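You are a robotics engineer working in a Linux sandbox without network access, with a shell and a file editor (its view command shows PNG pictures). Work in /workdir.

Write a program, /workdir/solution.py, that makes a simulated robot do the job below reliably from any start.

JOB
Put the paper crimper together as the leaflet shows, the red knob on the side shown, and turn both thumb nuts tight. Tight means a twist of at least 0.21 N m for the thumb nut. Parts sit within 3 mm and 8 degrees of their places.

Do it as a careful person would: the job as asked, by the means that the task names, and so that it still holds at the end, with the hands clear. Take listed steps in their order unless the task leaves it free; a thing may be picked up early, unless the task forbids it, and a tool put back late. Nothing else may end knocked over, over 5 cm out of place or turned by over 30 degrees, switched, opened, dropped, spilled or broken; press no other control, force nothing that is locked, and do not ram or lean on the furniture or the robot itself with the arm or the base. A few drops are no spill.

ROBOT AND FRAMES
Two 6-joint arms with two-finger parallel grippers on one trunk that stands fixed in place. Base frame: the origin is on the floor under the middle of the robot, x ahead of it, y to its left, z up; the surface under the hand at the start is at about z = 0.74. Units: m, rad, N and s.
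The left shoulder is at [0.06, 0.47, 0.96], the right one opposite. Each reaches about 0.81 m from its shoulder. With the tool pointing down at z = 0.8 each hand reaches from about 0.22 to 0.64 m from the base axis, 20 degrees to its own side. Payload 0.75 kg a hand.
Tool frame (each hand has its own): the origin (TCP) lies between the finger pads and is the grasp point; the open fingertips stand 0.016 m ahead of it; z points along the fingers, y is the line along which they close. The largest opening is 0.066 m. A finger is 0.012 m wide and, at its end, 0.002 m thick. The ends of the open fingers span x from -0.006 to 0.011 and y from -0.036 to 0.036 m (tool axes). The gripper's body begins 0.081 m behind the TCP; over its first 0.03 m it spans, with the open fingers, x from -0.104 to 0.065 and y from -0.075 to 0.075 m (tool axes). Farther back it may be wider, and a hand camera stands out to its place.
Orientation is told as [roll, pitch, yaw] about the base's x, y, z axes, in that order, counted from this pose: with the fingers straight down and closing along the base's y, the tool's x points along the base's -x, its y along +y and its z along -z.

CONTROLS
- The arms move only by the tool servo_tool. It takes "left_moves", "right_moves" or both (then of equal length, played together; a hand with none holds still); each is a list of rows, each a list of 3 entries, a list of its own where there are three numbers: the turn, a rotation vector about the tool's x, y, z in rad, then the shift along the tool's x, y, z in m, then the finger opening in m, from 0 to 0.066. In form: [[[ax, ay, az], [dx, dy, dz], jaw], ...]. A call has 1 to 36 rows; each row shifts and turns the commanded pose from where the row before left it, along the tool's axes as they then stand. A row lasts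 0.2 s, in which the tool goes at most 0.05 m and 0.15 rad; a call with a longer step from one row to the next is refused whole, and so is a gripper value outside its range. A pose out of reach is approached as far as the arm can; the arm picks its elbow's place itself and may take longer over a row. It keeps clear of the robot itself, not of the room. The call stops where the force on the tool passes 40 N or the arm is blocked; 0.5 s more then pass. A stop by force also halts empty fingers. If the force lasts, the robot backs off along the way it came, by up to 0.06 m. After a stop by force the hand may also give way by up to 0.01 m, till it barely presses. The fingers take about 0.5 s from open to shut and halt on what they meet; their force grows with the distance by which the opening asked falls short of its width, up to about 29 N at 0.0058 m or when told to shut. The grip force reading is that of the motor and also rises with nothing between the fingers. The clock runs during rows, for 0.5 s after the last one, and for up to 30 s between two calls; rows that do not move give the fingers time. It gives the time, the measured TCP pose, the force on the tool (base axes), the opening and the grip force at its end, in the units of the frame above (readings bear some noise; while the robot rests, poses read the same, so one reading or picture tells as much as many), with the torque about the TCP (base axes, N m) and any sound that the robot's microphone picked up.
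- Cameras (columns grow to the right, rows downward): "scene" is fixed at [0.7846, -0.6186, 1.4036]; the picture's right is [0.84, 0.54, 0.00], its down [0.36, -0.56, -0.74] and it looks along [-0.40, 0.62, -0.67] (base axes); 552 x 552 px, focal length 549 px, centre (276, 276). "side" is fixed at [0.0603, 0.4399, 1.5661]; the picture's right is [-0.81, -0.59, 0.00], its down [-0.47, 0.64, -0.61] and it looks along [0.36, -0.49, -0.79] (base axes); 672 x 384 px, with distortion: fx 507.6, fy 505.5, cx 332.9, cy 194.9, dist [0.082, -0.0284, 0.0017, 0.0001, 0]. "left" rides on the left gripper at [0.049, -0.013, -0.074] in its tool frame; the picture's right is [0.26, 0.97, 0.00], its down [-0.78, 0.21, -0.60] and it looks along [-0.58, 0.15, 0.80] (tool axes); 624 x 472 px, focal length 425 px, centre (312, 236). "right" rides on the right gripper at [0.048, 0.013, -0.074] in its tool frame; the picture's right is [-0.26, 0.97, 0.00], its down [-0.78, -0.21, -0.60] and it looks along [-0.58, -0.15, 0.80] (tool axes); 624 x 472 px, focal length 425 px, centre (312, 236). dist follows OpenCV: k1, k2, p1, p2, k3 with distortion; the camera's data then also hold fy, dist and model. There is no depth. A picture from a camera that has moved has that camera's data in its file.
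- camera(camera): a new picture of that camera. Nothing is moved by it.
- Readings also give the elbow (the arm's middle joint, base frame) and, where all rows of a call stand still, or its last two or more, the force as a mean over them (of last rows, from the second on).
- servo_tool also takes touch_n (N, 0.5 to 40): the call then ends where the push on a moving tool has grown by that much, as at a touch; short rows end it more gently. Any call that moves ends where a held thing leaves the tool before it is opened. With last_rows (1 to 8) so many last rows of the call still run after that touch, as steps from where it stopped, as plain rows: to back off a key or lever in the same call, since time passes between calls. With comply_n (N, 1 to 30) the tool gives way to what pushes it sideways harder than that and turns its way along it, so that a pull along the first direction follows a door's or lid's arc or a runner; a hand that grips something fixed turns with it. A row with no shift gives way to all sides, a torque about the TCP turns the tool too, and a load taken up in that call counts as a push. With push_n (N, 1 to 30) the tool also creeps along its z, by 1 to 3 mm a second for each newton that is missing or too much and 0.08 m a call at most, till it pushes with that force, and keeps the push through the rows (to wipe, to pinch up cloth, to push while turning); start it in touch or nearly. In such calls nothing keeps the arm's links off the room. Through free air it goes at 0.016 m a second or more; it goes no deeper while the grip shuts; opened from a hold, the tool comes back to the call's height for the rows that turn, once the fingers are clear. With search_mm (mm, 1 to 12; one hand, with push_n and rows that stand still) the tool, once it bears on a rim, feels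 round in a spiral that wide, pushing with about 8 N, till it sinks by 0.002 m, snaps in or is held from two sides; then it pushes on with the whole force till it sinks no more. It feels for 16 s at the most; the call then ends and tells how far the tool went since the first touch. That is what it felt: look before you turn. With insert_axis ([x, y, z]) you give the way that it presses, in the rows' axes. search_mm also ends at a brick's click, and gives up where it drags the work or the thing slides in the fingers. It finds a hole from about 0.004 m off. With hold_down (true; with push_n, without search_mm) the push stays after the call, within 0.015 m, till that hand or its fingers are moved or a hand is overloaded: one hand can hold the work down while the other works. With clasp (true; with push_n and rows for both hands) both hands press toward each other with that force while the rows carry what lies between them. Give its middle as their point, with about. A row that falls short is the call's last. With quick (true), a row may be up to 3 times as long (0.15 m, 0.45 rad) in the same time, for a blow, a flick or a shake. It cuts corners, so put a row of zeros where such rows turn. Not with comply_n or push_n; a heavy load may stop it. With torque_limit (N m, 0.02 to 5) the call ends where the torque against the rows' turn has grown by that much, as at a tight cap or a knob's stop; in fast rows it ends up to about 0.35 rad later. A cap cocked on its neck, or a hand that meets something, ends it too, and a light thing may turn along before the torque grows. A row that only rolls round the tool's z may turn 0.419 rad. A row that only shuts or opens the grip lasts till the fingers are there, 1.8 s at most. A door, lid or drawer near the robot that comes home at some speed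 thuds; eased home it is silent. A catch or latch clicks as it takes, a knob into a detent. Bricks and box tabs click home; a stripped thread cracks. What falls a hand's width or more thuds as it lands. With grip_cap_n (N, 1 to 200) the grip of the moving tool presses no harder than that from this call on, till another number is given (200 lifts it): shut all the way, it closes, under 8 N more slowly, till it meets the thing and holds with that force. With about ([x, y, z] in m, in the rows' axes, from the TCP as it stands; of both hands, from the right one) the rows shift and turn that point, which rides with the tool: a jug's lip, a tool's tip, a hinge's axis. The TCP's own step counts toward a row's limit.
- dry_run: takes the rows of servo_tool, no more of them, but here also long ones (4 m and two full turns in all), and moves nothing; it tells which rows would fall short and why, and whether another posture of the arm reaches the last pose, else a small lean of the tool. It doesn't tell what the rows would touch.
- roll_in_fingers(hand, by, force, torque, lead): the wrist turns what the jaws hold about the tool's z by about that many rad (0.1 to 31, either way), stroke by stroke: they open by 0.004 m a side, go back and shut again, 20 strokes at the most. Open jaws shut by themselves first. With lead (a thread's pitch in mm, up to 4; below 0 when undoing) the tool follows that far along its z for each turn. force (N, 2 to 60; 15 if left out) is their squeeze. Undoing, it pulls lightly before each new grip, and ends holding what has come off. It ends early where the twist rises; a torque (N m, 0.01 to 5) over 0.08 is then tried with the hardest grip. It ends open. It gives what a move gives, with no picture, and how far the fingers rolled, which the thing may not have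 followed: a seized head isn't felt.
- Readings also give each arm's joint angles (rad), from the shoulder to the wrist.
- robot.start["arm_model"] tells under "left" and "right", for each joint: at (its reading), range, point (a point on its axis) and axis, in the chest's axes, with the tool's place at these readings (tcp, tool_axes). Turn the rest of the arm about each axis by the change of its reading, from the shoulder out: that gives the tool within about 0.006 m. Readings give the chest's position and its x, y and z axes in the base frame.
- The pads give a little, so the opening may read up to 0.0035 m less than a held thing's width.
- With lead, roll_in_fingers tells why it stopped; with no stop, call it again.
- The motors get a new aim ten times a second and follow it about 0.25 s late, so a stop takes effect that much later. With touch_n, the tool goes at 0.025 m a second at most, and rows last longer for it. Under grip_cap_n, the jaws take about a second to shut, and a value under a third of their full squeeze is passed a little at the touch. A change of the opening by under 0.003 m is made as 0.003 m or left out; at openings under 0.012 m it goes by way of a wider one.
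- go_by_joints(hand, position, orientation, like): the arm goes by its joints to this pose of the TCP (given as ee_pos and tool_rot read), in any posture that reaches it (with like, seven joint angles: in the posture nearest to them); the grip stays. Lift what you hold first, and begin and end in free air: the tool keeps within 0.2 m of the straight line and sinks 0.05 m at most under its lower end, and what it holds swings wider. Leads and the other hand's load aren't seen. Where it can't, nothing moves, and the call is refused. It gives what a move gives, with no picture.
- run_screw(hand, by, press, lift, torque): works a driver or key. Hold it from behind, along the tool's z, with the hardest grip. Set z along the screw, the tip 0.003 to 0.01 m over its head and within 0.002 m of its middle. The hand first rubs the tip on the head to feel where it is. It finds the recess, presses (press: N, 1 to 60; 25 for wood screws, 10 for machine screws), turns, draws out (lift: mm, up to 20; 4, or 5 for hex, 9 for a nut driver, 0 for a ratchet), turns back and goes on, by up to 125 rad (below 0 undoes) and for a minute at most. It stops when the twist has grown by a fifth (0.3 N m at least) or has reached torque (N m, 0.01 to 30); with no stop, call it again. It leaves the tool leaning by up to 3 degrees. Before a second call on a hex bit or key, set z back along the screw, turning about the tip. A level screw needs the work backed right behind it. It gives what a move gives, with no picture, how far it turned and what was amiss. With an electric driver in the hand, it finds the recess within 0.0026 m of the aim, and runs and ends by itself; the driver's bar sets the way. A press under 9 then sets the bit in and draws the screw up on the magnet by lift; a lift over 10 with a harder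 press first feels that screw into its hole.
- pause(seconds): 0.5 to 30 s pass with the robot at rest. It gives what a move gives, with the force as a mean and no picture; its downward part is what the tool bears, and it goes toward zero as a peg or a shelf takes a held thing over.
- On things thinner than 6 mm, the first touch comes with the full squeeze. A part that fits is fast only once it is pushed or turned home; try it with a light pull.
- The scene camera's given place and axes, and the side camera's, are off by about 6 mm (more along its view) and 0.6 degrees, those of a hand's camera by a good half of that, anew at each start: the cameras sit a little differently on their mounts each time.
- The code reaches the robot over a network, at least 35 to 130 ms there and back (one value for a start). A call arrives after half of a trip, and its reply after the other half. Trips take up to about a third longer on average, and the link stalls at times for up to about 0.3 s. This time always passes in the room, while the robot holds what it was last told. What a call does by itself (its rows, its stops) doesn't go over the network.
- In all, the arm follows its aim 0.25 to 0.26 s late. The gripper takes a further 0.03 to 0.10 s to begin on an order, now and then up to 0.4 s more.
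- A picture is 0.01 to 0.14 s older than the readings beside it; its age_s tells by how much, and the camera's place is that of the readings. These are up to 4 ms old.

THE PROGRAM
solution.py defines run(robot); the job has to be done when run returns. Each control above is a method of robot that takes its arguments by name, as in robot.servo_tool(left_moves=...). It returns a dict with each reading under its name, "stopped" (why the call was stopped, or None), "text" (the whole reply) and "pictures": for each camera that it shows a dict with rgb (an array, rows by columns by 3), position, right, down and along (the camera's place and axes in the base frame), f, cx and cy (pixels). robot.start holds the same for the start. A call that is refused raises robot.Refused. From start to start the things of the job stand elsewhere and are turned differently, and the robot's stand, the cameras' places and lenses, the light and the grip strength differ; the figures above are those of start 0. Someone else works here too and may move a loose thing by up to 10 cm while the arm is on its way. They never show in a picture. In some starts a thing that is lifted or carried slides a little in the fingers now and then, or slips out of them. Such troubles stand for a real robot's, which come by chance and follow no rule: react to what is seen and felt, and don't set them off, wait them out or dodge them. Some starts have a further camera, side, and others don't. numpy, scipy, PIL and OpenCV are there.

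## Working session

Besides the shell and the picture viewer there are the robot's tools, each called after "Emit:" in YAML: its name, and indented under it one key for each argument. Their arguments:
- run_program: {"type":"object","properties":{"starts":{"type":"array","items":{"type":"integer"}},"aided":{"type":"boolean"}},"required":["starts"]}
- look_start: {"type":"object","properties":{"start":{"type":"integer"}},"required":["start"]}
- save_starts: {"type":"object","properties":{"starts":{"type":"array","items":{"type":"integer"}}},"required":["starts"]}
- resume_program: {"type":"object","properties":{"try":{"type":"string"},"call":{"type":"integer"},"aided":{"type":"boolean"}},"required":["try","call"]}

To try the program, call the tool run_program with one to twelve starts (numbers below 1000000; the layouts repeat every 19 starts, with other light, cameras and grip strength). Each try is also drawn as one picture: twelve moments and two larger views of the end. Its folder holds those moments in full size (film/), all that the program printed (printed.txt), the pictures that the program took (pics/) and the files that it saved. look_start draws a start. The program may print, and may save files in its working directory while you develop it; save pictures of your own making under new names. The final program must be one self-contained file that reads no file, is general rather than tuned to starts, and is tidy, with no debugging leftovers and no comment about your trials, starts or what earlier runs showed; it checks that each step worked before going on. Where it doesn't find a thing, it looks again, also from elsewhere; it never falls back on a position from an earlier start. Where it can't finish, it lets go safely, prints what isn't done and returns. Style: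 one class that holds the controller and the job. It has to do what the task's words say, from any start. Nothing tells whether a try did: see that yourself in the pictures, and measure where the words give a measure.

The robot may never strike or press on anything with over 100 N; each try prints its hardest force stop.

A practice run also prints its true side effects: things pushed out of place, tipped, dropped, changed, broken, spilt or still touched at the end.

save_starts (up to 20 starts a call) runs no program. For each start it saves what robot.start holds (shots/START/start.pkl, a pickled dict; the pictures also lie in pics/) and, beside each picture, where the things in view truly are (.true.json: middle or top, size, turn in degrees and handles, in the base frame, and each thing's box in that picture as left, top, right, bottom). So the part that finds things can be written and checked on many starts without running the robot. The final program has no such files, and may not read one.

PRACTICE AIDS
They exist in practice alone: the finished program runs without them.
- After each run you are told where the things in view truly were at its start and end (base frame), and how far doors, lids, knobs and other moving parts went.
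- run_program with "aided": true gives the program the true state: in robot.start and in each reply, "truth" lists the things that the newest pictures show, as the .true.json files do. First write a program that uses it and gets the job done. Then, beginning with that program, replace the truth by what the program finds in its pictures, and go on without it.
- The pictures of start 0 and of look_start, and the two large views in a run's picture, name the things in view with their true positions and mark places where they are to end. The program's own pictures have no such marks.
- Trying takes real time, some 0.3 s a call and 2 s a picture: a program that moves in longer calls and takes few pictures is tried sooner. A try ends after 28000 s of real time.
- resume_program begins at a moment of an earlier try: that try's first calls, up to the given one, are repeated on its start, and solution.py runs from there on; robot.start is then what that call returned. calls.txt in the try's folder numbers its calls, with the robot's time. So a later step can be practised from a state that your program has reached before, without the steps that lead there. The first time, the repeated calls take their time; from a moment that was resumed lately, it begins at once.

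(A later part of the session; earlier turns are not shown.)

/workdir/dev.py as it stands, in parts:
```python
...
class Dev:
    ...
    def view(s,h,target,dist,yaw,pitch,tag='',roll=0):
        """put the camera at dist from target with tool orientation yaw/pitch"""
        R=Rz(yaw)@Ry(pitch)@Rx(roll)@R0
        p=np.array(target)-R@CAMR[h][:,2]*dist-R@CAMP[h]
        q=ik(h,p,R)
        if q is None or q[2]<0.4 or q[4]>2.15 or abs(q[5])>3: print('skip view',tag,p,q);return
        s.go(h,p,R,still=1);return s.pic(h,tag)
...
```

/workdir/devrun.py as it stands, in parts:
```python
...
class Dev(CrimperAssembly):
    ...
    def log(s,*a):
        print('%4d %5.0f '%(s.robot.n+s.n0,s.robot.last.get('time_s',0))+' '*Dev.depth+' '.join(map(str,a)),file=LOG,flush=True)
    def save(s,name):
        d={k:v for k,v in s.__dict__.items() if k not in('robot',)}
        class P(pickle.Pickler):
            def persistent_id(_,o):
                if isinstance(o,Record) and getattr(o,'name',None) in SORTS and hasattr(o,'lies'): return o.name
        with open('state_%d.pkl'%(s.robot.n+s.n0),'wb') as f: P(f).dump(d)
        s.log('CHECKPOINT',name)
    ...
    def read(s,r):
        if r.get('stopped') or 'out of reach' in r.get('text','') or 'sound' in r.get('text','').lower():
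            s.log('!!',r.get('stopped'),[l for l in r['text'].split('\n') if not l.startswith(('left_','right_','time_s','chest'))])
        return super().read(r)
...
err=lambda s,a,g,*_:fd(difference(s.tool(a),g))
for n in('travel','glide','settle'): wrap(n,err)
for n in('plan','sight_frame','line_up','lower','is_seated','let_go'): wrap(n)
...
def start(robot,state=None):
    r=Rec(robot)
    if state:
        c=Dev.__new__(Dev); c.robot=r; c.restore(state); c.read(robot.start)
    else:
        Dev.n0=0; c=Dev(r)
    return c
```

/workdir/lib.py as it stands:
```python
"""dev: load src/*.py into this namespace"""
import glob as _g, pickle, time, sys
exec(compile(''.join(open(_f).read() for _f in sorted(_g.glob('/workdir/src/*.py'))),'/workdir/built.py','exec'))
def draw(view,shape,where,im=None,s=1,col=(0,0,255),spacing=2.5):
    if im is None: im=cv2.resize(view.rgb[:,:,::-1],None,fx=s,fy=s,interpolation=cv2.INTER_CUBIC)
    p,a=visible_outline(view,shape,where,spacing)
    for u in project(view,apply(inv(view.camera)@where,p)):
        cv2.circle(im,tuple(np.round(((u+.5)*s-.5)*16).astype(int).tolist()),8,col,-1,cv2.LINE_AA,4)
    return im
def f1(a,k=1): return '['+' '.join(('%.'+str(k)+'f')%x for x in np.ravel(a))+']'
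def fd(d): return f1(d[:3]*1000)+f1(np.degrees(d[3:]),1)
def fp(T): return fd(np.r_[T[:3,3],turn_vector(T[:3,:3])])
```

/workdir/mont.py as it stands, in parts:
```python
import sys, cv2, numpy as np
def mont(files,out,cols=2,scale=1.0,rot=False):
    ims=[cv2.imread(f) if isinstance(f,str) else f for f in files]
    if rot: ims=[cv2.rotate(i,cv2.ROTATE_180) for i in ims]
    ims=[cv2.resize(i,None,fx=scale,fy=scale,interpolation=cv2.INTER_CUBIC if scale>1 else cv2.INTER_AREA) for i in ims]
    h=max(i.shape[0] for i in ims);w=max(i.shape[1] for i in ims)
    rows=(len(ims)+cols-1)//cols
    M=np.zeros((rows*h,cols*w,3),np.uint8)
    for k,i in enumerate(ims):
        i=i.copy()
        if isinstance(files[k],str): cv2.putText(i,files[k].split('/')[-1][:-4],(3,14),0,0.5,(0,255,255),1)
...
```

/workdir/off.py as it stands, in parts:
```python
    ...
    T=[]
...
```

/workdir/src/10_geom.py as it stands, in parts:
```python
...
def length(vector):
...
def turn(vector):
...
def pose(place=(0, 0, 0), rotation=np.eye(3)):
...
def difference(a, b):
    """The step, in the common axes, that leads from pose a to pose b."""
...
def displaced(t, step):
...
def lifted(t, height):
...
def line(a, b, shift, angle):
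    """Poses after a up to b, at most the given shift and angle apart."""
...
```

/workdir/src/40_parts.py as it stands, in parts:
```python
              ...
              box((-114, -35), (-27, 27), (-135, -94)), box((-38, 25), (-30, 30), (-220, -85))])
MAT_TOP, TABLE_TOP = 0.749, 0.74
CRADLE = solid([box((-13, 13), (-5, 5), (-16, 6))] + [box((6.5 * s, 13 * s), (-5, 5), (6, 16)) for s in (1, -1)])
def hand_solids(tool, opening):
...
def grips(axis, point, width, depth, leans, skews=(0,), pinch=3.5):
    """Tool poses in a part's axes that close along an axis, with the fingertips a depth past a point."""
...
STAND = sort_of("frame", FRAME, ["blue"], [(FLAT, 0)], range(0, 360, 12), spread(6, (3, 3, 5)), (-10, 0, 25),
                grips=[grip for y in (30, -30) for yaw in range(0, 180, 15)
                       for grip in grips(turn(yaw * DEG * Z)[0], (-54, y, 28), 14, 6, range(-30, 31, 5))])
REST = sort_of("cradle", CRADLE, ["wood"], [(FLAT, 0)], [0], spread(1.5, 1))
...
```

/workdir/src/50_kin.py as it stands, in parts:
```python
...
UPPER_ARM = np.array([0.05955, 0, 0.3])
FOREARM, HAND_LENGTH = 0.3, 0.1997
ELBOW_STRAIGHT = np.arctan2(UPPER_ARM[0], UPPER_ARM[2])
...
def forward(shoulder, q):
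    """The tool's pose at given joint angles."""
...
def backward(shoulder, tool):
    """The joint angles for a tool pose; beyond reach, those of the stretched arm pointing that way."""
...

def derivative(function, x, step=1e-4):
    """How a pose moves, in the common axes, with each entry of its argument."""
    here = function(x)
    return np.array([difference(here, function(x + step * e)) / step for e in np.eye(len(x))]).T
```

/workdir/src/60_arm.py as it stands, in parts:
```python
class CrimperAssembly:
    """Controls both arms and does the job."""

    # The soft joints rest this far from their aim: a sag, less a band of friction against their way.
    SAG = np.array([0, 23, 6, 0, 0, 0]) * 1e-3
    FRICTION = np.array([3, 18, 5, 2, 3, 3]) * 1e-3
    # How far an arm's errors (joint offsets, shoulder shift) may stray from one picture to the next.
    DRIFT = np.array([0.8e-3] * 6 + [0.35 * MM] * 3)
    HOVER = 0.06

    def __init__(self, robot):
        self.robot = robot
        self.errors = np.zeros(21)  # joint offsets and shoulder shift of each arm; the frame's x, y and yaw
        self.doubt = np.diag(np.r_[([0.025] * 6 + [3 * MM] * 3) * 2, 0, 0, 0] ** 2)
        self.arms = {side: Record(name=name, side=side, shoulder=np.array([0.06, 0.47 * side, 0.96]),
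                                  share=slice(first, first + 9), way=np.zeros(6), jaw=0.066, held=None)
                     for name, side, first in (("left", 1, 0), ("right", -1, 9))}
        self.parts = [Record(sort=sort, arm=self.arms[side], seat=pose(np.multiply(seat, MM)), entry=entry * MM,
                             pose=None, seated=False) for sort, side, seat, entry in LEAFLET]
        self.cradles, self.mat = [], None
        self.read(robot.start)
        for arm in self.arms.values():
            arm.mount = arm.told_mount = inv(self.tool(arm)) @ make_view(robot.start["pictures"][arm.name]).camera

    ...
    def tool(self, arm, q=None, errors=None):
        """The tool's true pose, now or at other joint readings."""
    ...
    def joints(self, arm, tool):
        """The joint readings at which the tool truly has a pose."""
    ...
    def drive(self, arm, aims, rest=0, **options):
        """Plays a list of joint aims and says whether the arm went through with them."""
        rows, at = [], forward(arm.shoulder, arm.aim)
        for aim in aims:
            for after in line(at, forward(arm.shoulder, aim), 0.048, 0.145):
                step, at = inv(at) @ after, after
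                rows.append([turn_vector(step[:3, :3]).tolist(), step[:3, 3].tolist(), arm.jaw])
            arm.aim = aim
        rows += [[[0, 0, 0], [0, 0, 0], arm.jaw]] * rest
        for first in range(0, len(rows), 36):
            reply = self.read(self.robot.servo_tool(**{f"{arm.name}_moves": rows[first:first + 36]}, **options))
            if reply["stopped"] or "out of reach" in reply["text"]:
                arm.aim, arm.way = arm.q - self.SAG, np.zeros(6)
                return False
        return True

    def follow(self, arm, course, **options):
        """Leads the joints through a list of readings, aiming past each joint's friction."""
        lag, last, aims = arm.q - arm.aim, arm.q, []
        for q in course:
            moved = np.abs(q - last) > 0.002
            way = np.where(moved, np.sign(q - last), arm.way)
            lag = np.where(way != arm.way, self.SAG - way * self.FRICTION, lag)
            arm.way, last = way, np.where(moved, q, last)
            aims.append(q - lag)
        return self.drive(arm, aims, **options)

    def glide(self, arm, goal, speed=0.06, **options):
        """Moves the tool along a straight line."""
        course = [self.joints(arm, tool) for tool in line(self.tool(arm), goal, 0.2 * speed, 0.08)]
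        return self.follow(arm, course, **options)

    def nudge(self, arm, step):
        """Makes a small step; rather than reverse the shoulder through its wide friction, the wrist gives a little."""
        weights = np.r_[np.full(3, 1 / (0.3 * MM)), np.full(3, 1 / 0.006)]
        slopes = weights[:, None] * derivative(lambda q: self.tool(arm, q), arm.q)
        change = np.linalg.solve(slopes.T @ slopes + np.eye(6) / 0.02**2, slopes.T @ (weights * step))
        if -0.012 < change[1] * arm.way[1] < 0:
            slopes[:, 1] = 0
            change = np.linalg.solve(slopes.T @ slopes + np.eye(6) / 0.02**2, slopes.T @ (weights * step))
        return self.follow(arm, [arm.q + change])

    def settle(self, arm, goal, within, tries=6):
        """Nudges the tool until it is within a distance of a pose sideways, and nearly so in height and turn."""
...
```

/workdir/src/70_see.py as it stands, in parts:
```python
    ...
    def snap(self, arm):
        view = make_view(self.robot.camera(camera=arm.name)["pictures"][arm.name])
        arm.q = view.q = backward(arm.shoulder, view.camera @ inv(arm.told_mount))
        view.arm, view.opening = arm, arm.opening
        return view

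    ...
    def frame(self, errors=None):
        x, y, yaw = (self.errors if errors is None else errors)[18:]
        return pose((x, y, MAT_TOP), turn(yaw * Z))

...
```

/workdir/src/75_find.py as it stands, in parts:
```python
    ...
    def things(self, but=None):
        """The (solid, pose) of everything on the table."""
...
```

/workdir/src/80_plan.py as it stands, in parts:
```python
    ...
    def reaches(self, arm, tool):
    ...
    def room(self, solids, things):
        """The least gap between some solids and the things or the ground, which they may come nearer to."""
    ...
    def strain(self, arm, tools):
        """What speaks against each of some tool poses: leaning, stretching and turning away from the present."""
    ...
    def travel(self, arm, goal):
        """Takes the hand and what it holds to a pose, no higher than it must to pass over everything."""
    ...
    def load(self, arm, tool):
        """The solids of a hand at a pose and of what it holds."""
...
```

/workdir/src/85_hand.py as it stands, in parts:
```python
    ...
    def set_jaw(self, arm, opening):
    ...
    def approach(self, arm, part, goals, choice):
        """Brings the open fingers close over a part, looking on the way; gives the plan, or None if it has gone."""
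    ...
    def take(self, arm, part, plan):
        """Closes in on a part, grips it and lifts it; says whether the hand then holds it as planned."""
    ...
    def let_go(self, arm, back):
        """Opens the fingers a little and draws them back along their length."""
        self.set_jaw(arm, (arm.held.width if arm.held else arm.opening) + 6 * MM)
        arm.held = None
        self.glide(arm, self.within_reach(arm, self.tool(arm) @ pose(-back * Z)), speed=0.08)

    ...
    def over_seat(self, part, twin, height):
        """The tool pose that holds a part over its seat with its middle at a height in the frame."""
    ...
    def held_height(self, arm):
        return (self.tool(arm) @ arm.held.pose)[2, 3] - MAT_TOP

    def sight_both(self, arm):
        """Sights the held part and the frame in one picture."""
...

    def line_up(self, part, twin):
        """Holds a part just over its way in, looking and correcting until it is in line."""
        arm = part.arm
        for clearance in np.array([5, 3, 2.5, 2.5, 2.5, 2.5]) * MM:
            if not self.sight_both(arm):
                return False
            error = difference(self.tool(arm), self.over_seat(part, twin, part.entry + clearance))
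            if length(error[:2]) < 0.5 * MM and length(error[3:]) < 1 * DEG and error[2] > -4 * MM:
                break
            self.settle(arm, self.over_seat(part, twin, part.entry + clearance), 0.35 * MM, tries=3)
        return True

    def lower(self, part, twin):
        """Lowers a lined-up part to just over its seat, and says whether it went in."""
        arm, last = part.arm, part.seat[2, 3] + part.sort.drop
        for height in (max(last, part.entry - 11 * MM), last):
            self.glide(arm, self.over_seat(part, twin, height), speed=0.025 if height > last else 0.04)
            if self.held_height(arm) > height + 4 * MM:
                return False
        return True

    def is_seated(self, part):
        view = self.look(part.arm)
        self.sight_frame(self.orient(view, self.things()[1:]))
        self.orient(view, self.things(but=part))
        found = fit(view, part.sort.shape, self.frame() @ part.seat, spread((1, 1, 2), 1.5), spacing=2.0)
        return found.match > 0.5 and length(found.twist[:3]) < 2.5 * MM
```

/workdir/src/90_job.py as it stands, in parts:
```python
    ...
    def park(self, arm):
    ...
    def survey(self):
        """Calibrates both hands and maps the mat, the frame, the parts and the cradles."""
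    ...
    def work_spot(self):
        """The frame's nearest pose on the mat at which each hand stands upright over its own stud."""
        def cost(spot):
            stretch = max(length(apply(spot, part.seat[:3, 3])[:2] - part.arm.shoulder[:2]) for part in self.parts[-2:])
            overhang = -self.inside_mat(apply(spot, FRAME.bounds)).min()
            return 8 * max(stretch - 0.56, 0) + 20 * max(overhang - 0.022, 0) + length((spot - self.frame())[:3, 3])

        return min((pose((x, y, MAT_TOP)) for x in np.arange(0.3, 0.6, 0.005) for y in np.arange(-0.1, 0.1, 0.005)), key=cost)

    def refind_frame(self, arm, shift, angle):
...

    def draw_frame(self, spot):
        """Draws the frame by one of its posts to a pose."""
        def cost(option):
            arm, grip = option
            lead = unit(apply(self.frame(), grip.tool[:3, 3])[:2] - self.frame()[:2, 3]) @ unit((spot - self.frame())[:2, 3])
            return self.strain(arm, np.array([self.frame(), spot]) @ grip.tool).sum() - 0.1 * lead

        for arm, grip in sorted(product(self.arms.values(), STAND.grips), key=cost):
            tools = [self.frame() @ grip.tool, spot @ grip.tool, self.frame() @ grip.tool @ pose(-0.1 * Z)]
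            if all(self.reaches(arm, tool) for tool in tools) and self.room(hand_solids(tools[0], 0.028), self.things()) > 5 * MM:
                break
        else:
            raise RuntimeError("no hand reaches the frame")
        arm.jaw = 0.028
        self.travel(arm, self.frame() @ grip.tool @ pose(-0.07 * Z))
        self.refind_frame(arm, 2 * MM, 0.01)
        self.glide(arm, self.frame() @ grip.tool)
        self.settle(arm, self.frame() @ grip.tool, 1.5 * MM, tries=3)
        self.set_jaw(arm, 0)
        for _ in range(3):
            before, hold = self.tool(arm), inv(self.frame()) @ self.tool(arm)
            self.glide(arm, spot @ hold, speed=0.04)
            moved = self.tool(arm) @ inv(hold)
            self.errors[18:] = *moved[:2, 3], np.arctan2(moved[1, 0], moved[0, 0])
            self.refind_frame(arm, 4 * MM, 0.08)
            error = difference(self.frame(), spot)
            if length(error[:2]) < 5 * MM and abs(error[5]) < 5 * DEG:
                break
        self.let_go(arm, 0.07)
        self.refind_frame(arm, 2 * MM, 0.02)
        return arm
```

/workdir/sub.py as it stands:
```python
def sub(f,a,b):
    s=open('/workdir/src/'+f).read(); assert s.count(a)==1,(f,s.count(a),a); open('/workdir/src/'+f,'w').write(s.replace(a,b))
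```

```bash
cd /workdir; cat > lagdata.py <<'E'
from off import *
def T(r,h): return pose(r[h+'_ee_pos'],Rotation.from_euler('xyz',r[h+'_tool_rot']).as_matrix()@DOWN)
SH={'left':np.array([.06,.47,.96]),'right':np.array([.06,-.47,.96])}
def lagdata(dirs):
    D=[]
    for d in dirs:
        R=load(d+'/rec.pkl'); last=R[0][2]; cmd={}
        for name,kw,r,tag in R[1:]:
            if name=='go_by_joints':
                cmd[kw['hand']]=pose(kw['position'],Rotation.from_euler('xyz',kw['orientation']).as_matrix()@DOWN)
            elif name=='servo_tool':
                for h in SH:
                    if h+'_moves' in kw and h in cmd:
                        path=[backward(SH[h],cmd[h])]
                        for w,s,j in kw[h+'_moves']: cmd[h]=cmd[h]@pose(s,turn(w)); path.append(backward(SH[h],cmd[h]))
                        if r['stopped'] or 'out of reach' in r['text'] or 'push_n' in kw: del cmd[h]; continue
                        D.append(Record(d=d,h=h,path=np.array(path),q0=backward(SH[h],T(last,h)),q=backward(SH[h],T(r,h)),jaw=j,open=r[h+'_opening'],t=r['time_s']))
            elif name!='camera': cmd.pop(kw.get('hand'),None)
            if 'left_ee_pos' in r: last=r
    return D
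E
cat > t.py <<'E'
from lagdata import *
D=lagdata(sorted(glob.glob('runs/013_start*'))+['runs/012_start3','runs/012_start19'] if 0 else sorted(glob.glob('runs/013_start*')))
print(len(D))
def torques(q):
    T=forward(np.zeros(3),q); w=turn(q[0]*Z); r=w[:,0]
    el=(w@turn(q[1]*Y)@UPPER_ARM)@r; wr=(T[:3,3]-HAND_LENGTH*T[:3,2])@r; hd=(T[:3,3]-.11*T[:3,2])@r
    return el,wr-el,hd-wr
for j in range(6):
    A=[];b=[];g=[]
    for x in D:
        p=x.path[:,j]
        if len(p)<4: continue
        dq=p[-1]-p[-3]
        if abs(dq)<.012 or (p[-1]-p[-2])*(p[-2]-p[-3])<=0 or abs(p[-1]-p[0])<.06: continue
        w=np.sign(dq); t=torques(x.q)
        A.append([1,w,*t,*(w*np.array(t)),dq]); b.append(x.q[j]-p[-1]); g.append(x.d+x.h)
    A,b,g=np.array(A),np.array(b)*1000,np.array(g)
    for cols in([0,1],[0,1,8],[0,1,2,3,4,8],[0,1,2,3,4,5,6,7,8]):
        c=np.linalg.lstsq(A[:,cols],b,rcond=None)[0]; r=b-A[:,cols]@c
        G=(g[:,None]==np.unique(g)).astype(float); B=np.c_[A[:,cols],G,G*A[:,1:2]]; r2=b-B@np.linalg.lstsq(B,b,rcond=None)[0]
        print(j,len(b),f1(c),'rms %.1f  per-arm %.1f'%(r.std(),np.sqrt((r2**2).sum()/(len(b)-np.linalg.matrix_rank(B)))))
E
./py t.py
```

```text
178
0 157 [0.4 -4.6] rms 3.4  per-arm 3.5
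0 157 [0.5 -2.6 -17.0] rms 3.3  per-arm 3.3
0 157 [5.8 -2.6 -7.0 -16.6 -31.2 -17.0] rms 3.2  per-arm 3.2
0 157 [5.9 -1.8 -6.7 -17.0 -32.7 6.9 -7.0 -14.7 -10.6] rms 3.1  per-arm 3.2
1 128 [8.4 -9.4] rms 4.4  per-arm 4.6
1 128 [8.6 -8.0 -13.5] rms 4.3  per-arm 4.5
1 128 [27.5 -9.7 21.5 -62.0 -649.9 -29.3] rms 3.3  per-arm 3.0
1 128 [-693.3 702.0 1302.6 2861.1 -354.0 -1280.2 -2891.7 -231.8 -29.7] rms 2.9  per-arm 3.0
2 121 [8.9 -9.2] rms 5.3  per-arm 5.7
2 121 [7.5 -7.1 -23.8] rms 4.8  per-arm 5.0
2 121 [35.0 -9.1 -23.7 -98.5 504.8 -40.8] rms 4.4  per-arm 4.5
2 121 [29.7 -21.1 -16.5 -76.5 390.1 9.7 45.0 -187.4 -43.3] rms 4.4  per-arm 4.6
3 24 [0.1 -4.1] rms 1.9  per-arm inf
3 24 [0.1 -27.8 494.7] rms 1.9  per-arm inf
3 24 [-654.7 -35.7 -494.9 2518.6 479.7 659.7] rms 1.8  per-arm inf
3 24 [-433.9 603.9 189.9 1418.4 2908.4 523.7 -2457.6 3211.4 911.1] rms 1.6  per-arm inf
4 150 [-0.4 -5.5] rms 4.1  per-arm 4.0
4 150 [-0.4 -4.7 -12.5] rms 4.1  per-arm 4.0
4 150 [-14.0 -6.1 -0.7 49.3 -246.4 -7.9] rms 3.9  per-arm 3.9
4 150 [7.0 21.0 -10.6 -19.9 -776.2 -19.9 -78.3 -505.8 -60.2] rms 3.9  per-arm 3.8
5 154 [0.1 -5.0] rms 4.8  per-arm 4.3
5 154 [0.1 -2.8 -12.2] rms 4.7  per-arm 4.3
5 154 [-6.8 -2.9 -1.2 25.0 -29.3 -11.6] rms 4.7  per-arm 4.3
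5 154 [-6.8 -4.0 -1.3 24.9 -29.8 0.9 3.3 -120.6 -9.8] rms 4.6  per-arm 4.3/workdir/t.py:21: RuntimeWarning: divide by zero encountered in scalar divide
  print(j,len(b),f1(c),'rms %.1f  per-arm %.1f'%(r.std(),np.sqrt((r2**2).sum()/(len(b)-np.linalg.matrix_rank(B)))))
```

```bash
cd /workdir; cat > t.py <<'E'
from lagdata import *
import os
D=lagdata([d for d in sorted(glob.glob('runs/*')) if os.path.exists(d+'/rec.pkl') and not d.startswith('runs/016')])
print(len(D))
from mont import mont
ims=[]
for j in (0,1,2,4):
    im=np.zeros((480,400,3),np.uint8)
    for k in range(-20,61,10): cv2.line(im,(0,360-6*k),(400,360-6*k),(60,60,60) if k else (150,150,150))
    for k in range(0,400,100): cv2.line(im,(k,0),(k,480),(60,60,60))
    for x in D:
        p=x.path[:,j]
        # trailing monotone stretch
        dp=np.diff(p); dp=dp[abs(dp)>1e-5]
        if not len(dp): continue
        w=np.sign(dp[-1]); run=0
        for e in dp[::-1]:
            if e*w<0: break
            run+=abs(e)
        if run<(.06 if j==1 else .03): continue
        T=forward(np.zeros(3),x.q); r=length((T[:3,3]-HAND_LENGTH*T[:3,2])[:2])
        fast=abs(dp[-1])>.03
        cv2.circle(im,(int((r-.2)*1000),int(360-6000*(x.q[j]-p[-1]))),2,((0,255,0) if not fast else (0,120,0)) if w>0 else ((0,0,255) if not fast else (150,0,150)),-1)
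    ims.append(im)
mont(ims,'v/a.png',4)
E
./py t.py
```

```text
277
```

View /workdir/v/a.png

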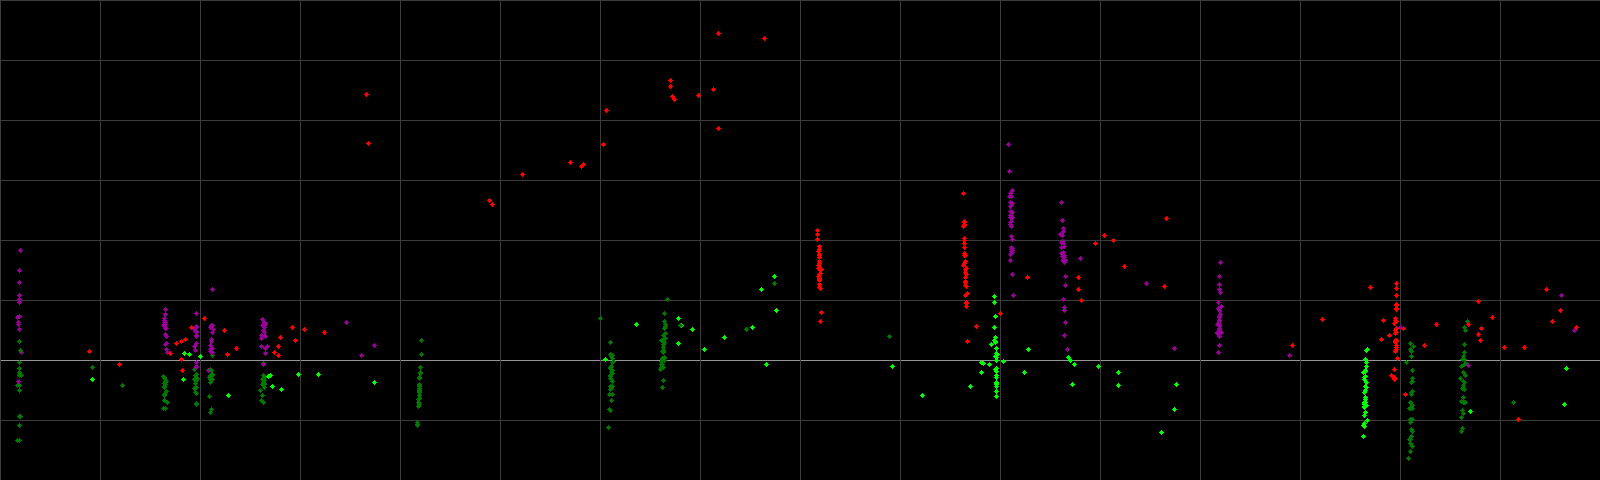

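```bash
cd /workdir; python - <<'E'
from sub import sub
s=open('src/60_arm.py').read()
a=s.index("    # The soft joints rest"); b=s.index("    # How far an arm's errors")
s=s[:a]+s[b:]
a=s.index("    def follow("); b=s.index("    def glide(")
s=s[:a]+'''    def follow(self, arm, course, trust=0.0):
        """Leads the joints through a list of readings, aiming past each joint's sag and friction.

        A joint that keeps its way is trusted to keep its present lag, up to a limit off the usual one.
        """
        lag, last, aims = arm.q - arm.aim, arm.q, []
        trusted = np.clip(lag - joint_lag(arm.q, arm.way, arm.held), -trust, trust)
        for q in course:
            moved = np.abs(q - last) > 0.002
            way = np.where(moved, np.sign(q - last), arm.way)
            trusted[way != arm.way] = 0
            lag = np.where(moved, joint_lag(q, way, arm.held) + trusted, lag)
            arm.way, last = way, np.where(moved, q, last)
            aims.append(q - lag)
        return self.drive(arm, aims)

    def relax(self, arm):
        """Takes back whatever force the arm puts on the things it touches."""
        arm.way = np.zeros(6)
        return self.drive(arm, [arm.q - joint_lag(arm.q, arm.way, arm.held)])

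'''+s[b:]
s=s.replace("arm.aim, arm.way = arm.q - self.SAG, np.zeros(6)","arm.aim, arm.way = arm.q - joint_lag(arm.q, 0, None), np.zeros(6)")
s=s.replace('''    def glide(self, arm, goal, speed=0.06, **options):''','''    def glide(self, arm, goal, speed=0.06):''').replace("return self.follow(arm, course, **options)","return self.follow(arm, course)")
s=s.replace("return self.follow(arm, [arm.q + change])","return self.follow(arm, [arm.q + change], trust=0.012)")
s=s.replace("arm.mount = arm.told_mount = inv","arm.mount = inv")
open('src/60_arm.py','w').write(s)
sub('50_kin.py','def derivative','''def joint_lag(q, way, held):
    """How far the soft joints rest from their aim: a sag, less a band of friction against their way."""
    stretch = length(UPPER_ARM) * np.sin(q[1] + ELBOW_STRAIGHT) + FOREARM * np.sin(q[1] + q[2])
    sag, friction = np.array([0, 69 * stretch - 8, 7, 0, 0, 0]), np.array([3, 31 * stretch + 5, 7, 2, 3, 3])
    return (sag - way * friction) * 1e-3


def derivative''')
sub('70_see.py','''        arm.q = view.q = backward(arm.shoulder, view.camera @ inv(arm.told_mount))
        view.arm, view.opening = arm, arm.opening
''','''        view.arm, view.q, view.opening = arm, arm.q, arm.opening
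''')
s=open('src/70_see.py').read().replace('arm.told_mount','arm.mount').replace("pose((x, y, MAT_TOP), turn(yaw * Z))","pose((x, y, MAT_TOP + FEET), turn(yaw * Z))");open('src/70_see.py','w').write(s)
sub('40_parts.py','MAT_TOP, TABLE_TOP = 0.749, 0.74','MAT_TOP, TABLE_TOP, FEET = 0.749, 0.74, 0.9 * MM')
sub('40_parts.py','''grips=[grip for y in (30, -30) for yaw in range(0, 180, 15)
                       for grip in grips(turn(yaw * DEG * Z)[0], (-54, y, 28), 14, 6, range(-30, 31, 5))])''','''grips=[grip for y in (58, -58) for grip in grips(X, (0, y, 48), 52, 6, range(-40, 41, 4))])''')
sub('85_hand.py','return (self.tool(arm) @ arm.held.pose)[2, 3] - MAT_TOP','return (inv(self.frame()) @ self.tool(arm) @ arm.held.pose)[2, 3]')
s=open('src/85_hand.py').read()
a=s.index("    def line_up("); b=s.index("    def is_seated(")
s=s[:a]+'''    def line_up(self, part, twin):
        """Holds a part just over its way in, looking and correcting until it is in line."""
        arm = part.arm
        for _ in range(3):
            if not self.sight_both(arm):
                return False
            goal = self.over_seat(part, twin, part.entry + 3 * MM)
            error = difference(self.tool(arm), goal)
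            if length(error[:2]) < 0.8 * MM and length(error[3:]) < 1 * DEG and error[2] > -4 * MM:
                break
            self.settle(arm, goal, 0.6 * MM, tries=3)
        return True

    def wiggle(self, arm, tool, along, across):
        """Leads the hand to and fro about a pose, along the rollers and across them."""
        phases = np.linspace(0, 2 * np.pi, 25)
        steps = np.c_[across * np.sin(2 * phases), along * np.sin(phases), 0 * phases] @ self.frame()[:3, :3].T
        return self.follow(arm, [self.joints(arm, pose(step) @ tool) for step in steps])

    def lower(self, part, twin):
        """Lowers a lined-up part to just over its seat, wiggling it where it catches; says whether it went in."""
        arm, last = part.arm, part.seat[2, 3] + part.sort.drop
        through = max(last, part.entry - 11 * MM)
        self.glide(arm, self.over_seat(part, twin, through), speed=0.025)
        for along, across in np.array([(3, 0), (5, 1), (7, 2.5), (0, 0)]) * MM:
            if self.held_height(arm) < through + 4.5 * MM:
                break
            if not along:
                return False
            self.wiggle(arm, self.over_seat(part, twin, through), along, across)
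        if last < through:
            self.glide(arm, self.over_seat(part, twin, last), speed=0.04)
        if self.held_height(arm) > last + 1.5 * MM:
            self.nudge(arm, np.r_[(last - self.held_height(arm)) * Z, 0, 0, 0])
        return self.held_height(arm) < last + 4 * MM

'''+s[b:]
open('src/85_hand.py','w').write(s)
s=open('src/90_job.py').read()
s=s.replace("pose((x, y, MAT_TOP)) for","pose((x, y, MAT_TOP + FEET)) for")
a=s.index("    def draw_frame(")
s=s[:a]+'''    def draw_frame(self, spot):
        """Draws the frame by one of its towers to a pose."""
        ends = np.array([self.frame(), spot])
        for arm, grip in sorted(product(self.arms.values(), STAND.grips), key=lambda o: self.strain(o[0], ends @ o[1].tool).sum()):
            tools = [self.frame() @ grip.tool, spot @ grip.tool, self.frame() @ grip.tool @ pose(-0.07 * Z)]
            if all(self.reaches(arm, tool) for tool in tools) and self.room(hand_solids(tools[0], 0.066), self.things()) > 5 * MM:
                break
        else:
            raise RuntimeError("no hand reaches the frame")
        arm.jaw = 0.066
        self.travel(arm, self.frame() @ grip.tool @ pose(-0.07 * Z))
        self.refind_frame(arm, 2 * MM, 0.01)
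        self.settle(arm, self.frame() @ grip.tool @ pose(-0.07 * Z), 1.5 * MM, tries=2)
        self.glide(arm, self.frame() @ grip.tool)
        self.settle(arm, self.frame() @ grip.tool, 1.5 * MM, tries=3)
        self.set_jaw(arm, 0)
        beyond = np.zeros(6)
        for _ in range(4):
            hold = inv(self.frame()) @ self.tool(arm)
            self.glide(arm, displaced(spot @ hold, beyond), speed=0.04)
            beyond += difference(self.tool(arm), spot @ hold) * [1, 1, 0, 0, 0, 1]
            moved = self.tool(arm) @ inv(hold)
            self.errors[18:] = *moved[:2, 3], np.arctan2(moved[1, 0], moved[0, 0])
            self.refind_frame(arm, 4 * MM, 0.08)
            error = difference(self.frame(), spot)
            if length(error[:2]) < 5 * MM and abs(error[5]) < 5 * DEG:
                break
        self.relax(arm)
        self.let_go(arm, 0.07)
        self.refind_frame(arm, 2 * MM, 0.02)
        return arm
'''
open('src/90_job.py','w').write(s)
sub('85_hand.py',"(arm.held.width if arm.held else arm.opening) + 6 * MM)","arm.held.width + 6 * MM if arm.held else 0.066)")
E
sed -i "s/for n in('travel','glide','settle'): wrap(n,err)/for n in('travel','glide','settle','wiggle'): wrap(n,err)/" devrun.py
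cat > solution.py <<'E'
import sys; sys.path.insert(0,'/workdir')
from devrun import *
def run(robot):
    c=start(robot); c.survey(); c.save('survey')
    c.log(fp(c.frame()))
    a=c.draw_frame(c.work_spot()); c.log(fp(c.frame())); c.park(a); c.save('drawn')
    for p in c.parts[:8]:
        a=p.arm
        if a is not c.__dict__.get('cur',a): c.park(c.cur)
        c.cur=a
        pl=c.approach(a,p,[lifted(c.frame()@p.seat,p.sort.drop)],p.sort.grips)
        if not pl or not c.take(a,p,pl): return
        c.travel(a,c.over_seat(p,pl.twin,p.entry+.012))
        if not c.line_up(p,pl.twin): return
        c.save('lined')
        if not c.lower(p,pl.twin): return
        c.let_go(a,max(.04,.125-p.seat[2,3])); p.seated=True
        c.is_seated(p); c.save('seated')
E
cat > lg <<'E'
#!/bin/bash
# lg start [from-pattern]: log of the newest run of that start
d=$(ls -d /workdir/runs/*_start$1 | tail -1); echo $d
sed -n "/${2:-CHECKPOINT survey}/,\$p" $d/log.txt | cut -c1-${W:-130}
E
chmod +x lg
```

```text
(no output)
```

Emit:
run_program:
  starts: [6]
  aided: true

```text
start 6: the program ran to its end; ended at 124 s after 64 calls; force stops 0; side effects: none; picture: runs/017_start6/film.png
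truly, at the start (base frame, m): roller with red knob middle [0.519, -0.3, 0.777], turned -90.0 degrees; plain roller middle [0.604, -0.285, 0.777], turned -90.0 degrees; brass spacer block middle [0.332, -0.039, 0.758], turned -100.0 degrees; nylon pressure block middle [0.334, -0.118, 0.757], turned 180.0 degrees; brass spacer block middle [0.363, -0.282, 0.758], turned -43.0 degrees; nylon pressure block middle [0.349, 0.13, 0.757], turned -60.0 degrees; crimper bridge middle [0.6, 0.235, 0.761], turned -90.0 degrees; feed plate middle [0.505, 0.285, 0.762], turned -90.0 degrees; thumb nut middle [0.353, 0.347, 0.756], turned -125.0 degrees; thumb nut middle [0.385, -0.382, 0.756], turned -8.0 degrees; crimper frame middle [0.518, -0.025, 0.808], turned -90.0 degrees; crimper project board middle [0.5, -0.025, 0.759], turned -90.0 degrees
truly, at the end (base frame, m): roller with red knob middle [0.519, -0.3, 0.777], turned -90.0 degrees; plain roller middle [0.604, -0.285, 0.777], turned -90.0 degrees; brass spacer block middle [0.332, -0.039, 0.758], turned -100.0 degrees; nylon pressure block middle [0.334, -0.118, 0.757], turned 180.0 degrees; brass spacer block middle [0.363, -0.282, 0.758], turned -43.0 degrees; nylon pressure block middle [0.349, 0.13, 0.757], turned -60.0 degrees; crimper bridge middle [0.6, 0.235, 0.761], turned -90.0 degrees; feed plate middle [0.383, -0.019, 0.797], turned -92.0 degrees; thumb nut middle [0.353, 0.347, 0.756], turned -125.0 degrees; thumb nut middle [0.385, -0.382, 0.756], turned -8.0 degrees; crimper project board middle [0.5, -0.025, 0.759], turned -90.0 degrees; crimper frame middle [0.419, -0.02, 0.808], turned -92.0 degrees; crimper leaflet middle [0.837, -0.023, 0.873], turned -93.0 degrees
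```

```bash
cd /workdir; ./lg 6 | grep -v -e ' plan ' -e '>take' -e ' approach ' -e '>approach' -e let_go
```

```text
/workdir/runs/017_start6
  24    37 CHECKPOINT survey
  24    37 [533.7 -20.1 749.9][0.0 0.0 0.8]
  24    37 >draw_frame [435 -15 750]
  25    71  travel r [535 -98 875] -> True [0.8 -0.5 -3.5][-0.2 0.1 -0.3]
  26    71  sight_frame  -> m0.77 n506 [-1.5 -1.8 -0.5][-0.1 0.1 0.2] 
  28    73  settle r [534 -100 875] 0.0015 -> False [0.8 -1.4 0.4][0.1 -0.3 -0.2]
  29    75  glide r [534 -85 807] -> True [-1.8 0.6 -2.8][0.1 0.2 -0.2]
  30    76  settle r [534 -85 807] 0.0015 -> True [0.6 -0.4 1.0][0.2 0.2 -0.3]
  31    77  set_jaw r 0 -> True 51.9
  32    80  glide r [435 -79 803] -> True [-10.7 7.5 -0.7][-0.2 0.4 2.1]
  33    80  sight_frame  -> m0.63 n981 [1.2 0.5 -0.1][-0.0 -0.1 -1.7] 
  34    82  glide r [425 -72 804] -> True [-10.9 8.5 -0.1][0.0 0.0 2.5]
  35    82  sight_frame  -> m0.66 n981 [0.2 0.0 0.1][-0.0 -0.1 -0.1] 
  37    85   set_jaw r 0.0660 -> True 65.9
  38    87   glide r [435 -95 872] -> True [-0.8 0.8 0.7][0.1 0.2 0.1]
  39    87  sight_frame  -> m0.76 n528 [-0.5 -0.9 0.1][-0.0 0.0 -0.4] 
  39    87 draw_frame [435 -15 750] -> r 
  39    87 [435.5 -16.7 749.9][0.0 0.0 -0.9]
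  40    92 travel r [240 -420 1000] -> True [-1.5 0.9 1.7][0.1 -0.1 -0.3]
  40    92 CHECKPOINT drawn
  41    95  travel l [499 280 832] -> True [-0.1 -1.2 0.7][-0.0 0.1 -0.1]
  42    95  relocate feed.l  -> True [499.6 289.6 762.2][0.4 0.1 0.8]
  43    97  glide l [500 289 793] -> True [-1.0 -1.0 0.3][-0.3 0.1 0.2]
  44    97  relocate feed.l  -> True [499.5 289.8 761.9][0.1 0.1 0.8]
  45    99  glide l [500 287 774] -> True [-0.6 -0.4 1.0][-0.3 0.0 0.2]
  45    99  settle l [500 287 774] 0.0012 -> True [-0.6 -0.4 1.0][-0.3 0.0 0.2]
  46   100  set_jaw l 0 -> True 41.0
  47   102  glide l [500 287 808] -> True [-1.1 0.2 0.7][0.0 -0.1 0.2]
  48   102  inspect l  2.5000 -> True [3.4 -0.1 10.1][-124.9 -124.6 4.7]
  49   107 travel l [381 -18 828] -> True [-1.1 -0.4 -0.3][-0.1 0.2 0.2]
  50   107  inspect l  1.0000 -> True [3.5 -0.2 10.0][-125.3 -124.5 5.4]
  50   107  sight_frame  -> m0.88 n151 [0.1 -0.1 -0.1][0.0 -0.0 -0.1] 
  53   110  settle l [382 -18 819] 0.0006 -> False [-0.1 -1.0 2.1][0.1 -0.1 -0.0]
  54   110  inspect l  1.0000 -> True [3.5 -0.2 10.0][-125.3 -124.6 5.4]
  54   110  sight_frame  -> m0.91 n126 [0.2 0.0 -0.1][-0.0 -0.0 -0.0] 
  56   111  settle l [382 -18 819] 0.0006 -> True [-0.0 -0.4 0.2][-0.2 0.0 -0.0]
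  57   111  inspect l  1.0000 -> True [3.5 -0.2 10.0][-125.3 -124.7 5.4]
  57   111  sight_frame  -> m0.90 n131 [-0.0 -0.1 0.1][-0.0 -0.0 -0.0] 
  57   111 line_up feed.l [0 0 0] -> True 
  57   111 CHECKPOINT lined
  58   113  glide l [382 -18 806] -> True [0.5 -0.3 -1.1][-0.1 -0.2 0.1]
  58   113 lower feed.l [0 0 0] -> True 
  59   114  set_jaw l 0.0478 -> True 48.0
  60   115  glide l [382 -12 886] -> True [-0.8 0.6 -1.0][0.1 -0.1 -0.2]
  61   115  sight_frame  -> m0.91 n385 [-0.4 0.3 0.5][-0.1 -0.0 -0.0] 
  61   115 is_seated feed.l -> True 
  61   115 CHECKPOINT seated
  62   120 travel l [240 420 1000] -> True [1.0 0.2 -0.4][-0.0 -0.1 -0.1]
  63   124  travel r [521 -294 845] -> True [-0.3 -0.7 -0.2][0.1 0.2 -0.1]
  64   124  relocate knob.r  -> False [520.8 -281.1 777.3][-0.2 0.0 0.5]
```

```bash
cd /workdir && ls && wc -l src/*.py && cat solution.py && cat devrun.py && ls runs/017_start6 runs/017_start6/pics
```

```text
__pycache__
armdata.pkl
dev.py
devrun.py
lagdata.py
lg
lib.py
mont.py
mounts.pkl
off.py
old
pics
py
rec.py
runs
shots
solution.py
src
start0
sub.py
t.py
t2.py
t_find.py
v
views.pkl
zoom.py
   15 src/00_head.py
   95 src/10_geom.py
   94 src/20_shape.py
  148 src/30_fit.py
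   78 src/35_colour.py
  128 src/40_parts.py
   43 src/50_kin.py
  106 src/60_arm.py
   76 src/70_see.py
   84 src/75_find.py
   71 src/80_plan.py
  139 src/85_hand.py
   76 src/90_job.py
 1153 total
import sys; sys.path.insert(0,'/workdir')
from devrun import *
def run(robot):
    c=start(robot); c.survey(); c.save('survey')
    c.log(fp(c.frame()))
    a=c.draw_frame(c.work_spot()); c.log(fp(c.frame())); c.park(a); c.save('drawn')
    for p in c.parts[:8]:
        a=p.arm
        if a is not c.__dict__.get('cur',a): c.park(c.cur)
        c.cur=a
        pl=c.approach(a,p,[lifted(c.frame()@p.seat,p.sort.drop)],p.sort.grips)
        if not pl or not c.take(a,p,pl): return
        c.travel(a,c.over_seat(p,pl.twin,p.entry+.012))
        if not c.line_up(p,pl.twin): return
        c.save('lined')
        if not c.lower(p,pl.twin): return
        c.let_go(a,max(.04,.125-p.seat[2,3])); p.seated=True
        c.is_seated(p); c.save('seated')
"""dev: logging + checkpoints around the controller"""
import sys,os; sys.path.insert(0,'/workdir')
import lib
from lib import *
from rec import Rec
SORTS={s.name:s for s in (KNOB_ROLLER,PLAIN_ROLLER,BRIDGE,FEED_PLATE,NUT,BRASS,NYLON)}
LOG=open('log.txt','w')
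class Dev(CrimperAssembly):
    depth=0
    def log(s,*a):
        print('%4d %5.0f '%(s.robot.n+s.n0,s.robot.last.get('time_s',0))+' '*Dev.depth+' '.join(map(str,a)),file=LOG,flush=True)
    def save(s,name):
        d={k:v for k,v in s.__dict__.items() if k not in('robot',)}
        class P(pickle.Pickler):
            def persistent_id(_,o):
                if isinstance(o,Record) and getattr(o,'name',None) in SORTS and hasattr(o,'lies'): return o.name
        with open('state_%d.pkl'%(s.robot.n+s.n0),'wb') as f: P(f).dump(d)
        s.log('CHECKPOINT',name)
    def restore(s,path):
        class U(pickle.Unpickler):
            def persistent_load(_,k): return SORTS[k]
        s.__dict__.update(U(open(path,'rb')).load()); s.n0=int(path.split('_')[-1][:-4])
    def read(s,r):
        if r.get('stopped') or 'out of reach' in r.get('text','') or 'sound' in r.get('text','').lower():
            s.log('!!',r.get('stopped'),[l for l in r['text'].split('\n') if not l.startswith(('left_','right_','time_s','chest'))])
        return super().read(r)
def brief(x):
    if isinstance(x,Record):
        if hasattr(x,'match'): return 'm%.2f n%d %s'%(x.match,x.count,fd(x.twist))+(' f%.2f s%.2f'%(x.fill,x.shown) if hasattr(x,'fill') else '')
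        if hasattr(x,'grip'): return 'plan c%.2f lean %.0f>%.0f at %s'%(x.cost,np.degrees(np.arccos(-x.tool[2,2])),np.degrees(np.arccos(-(x.end@x.grip.tool)[2,2])),f1(x.start[:3,3]*1000,0))
        if hasattr(x,'sort'): return x.sort.name.split()[0]+'.'+x.arm.name[0]
        if hasattr(x,'shoulder'): return x.name[0]
        return ''
    if isinstance(x,np.ndarray) and x.shape==(4,4): return f1(x[:3,3]*1000,0)
    if isinstance(x,(bool,np.bool_,type(None),str,int)): return str(x)
    if isinstance(x,float): return '%.4f'%x
    return ''
def wrap(name,extra=None,enter=False):
    f=getattr(CrimperAssembly,name,None)
    if f is None: return
    def g(s,*a,**k):
        if enter: s.log('>'+name,*[brief(x) for x in a])
        Dev.depth+=1
        try: r=f(s,*a,**k)
        finally: Dev.depth-=1
        s.log(name,*[brief(x) for x in a],'->',brief(r),extra(s,*a) if extra else '')
        return r
    setattr(Dev,name,g)
err=lambda s,a,g,*_:fd(difference(s.tool(a),g))
for n in('travel','glide','settle','wiggle'): wrap(n,err)
for n in('plan','sight_frame','line_up','lower','is_seated','let_go'): wrap(n)
wrap('relocate',lambda s,p,*_:fp(p.pose))
wrap('inspect',lambda s,a,*_:fp(a.held.pose) if a.held else '')
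wrap('set_jaw',lambda s,a,*_:'%.1f'%(a.opening*1000))
for n in('approach','take','draw_frame','install','stage','shift','screw_on','hunt','push_frame'): wrap(n,enter=True)
_fit=lib.rated_fit
def start(robot,state=None):
    r=Rec(robot)
    if state:
        c=Dev.__new__(Dev); c.robot=r; c.restore(state); c.read(robot.start)
    else:
        Dev.n0=0; c=Dev(r)
    return c
runs/017_start6:
calls.txt
film
film.png
log.txt
pics
printed.txt
rec.pkl
solution.py
state_24.pkl
state_40.pkl
state_57.pkl
state_61.pkl

runs/017_start6/pics:
000_left.json
000_left.png
000_right.json
000_right.png
000_scene.json
000_scene.png
000_side.json
000_side.png
004_left.json
004_left.png
007_left.json
007_left.png
009_left.json
009_left.png
011_left.json
011_left.png
014_left.json
014_left.png
018_right.json
018_right.png
021_right.json
021_right.png
023_right.json
023_right.png
025_right.json
025_right.png
028_right.json
028_right.png
033_right.json
033_right.png
041_right.json
041_right.png
043_right.json
043_right.png
048_right.json
048_right.png
052_left.json
052_left.png
055_left.json
055_left.png
059_left.json
059_left.png
062_left.json
062_left.png
066_left.json
066_left.png
069_left.json
069_left.png
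074_left.json
074_left.png
078_right.json
078_right.png
```

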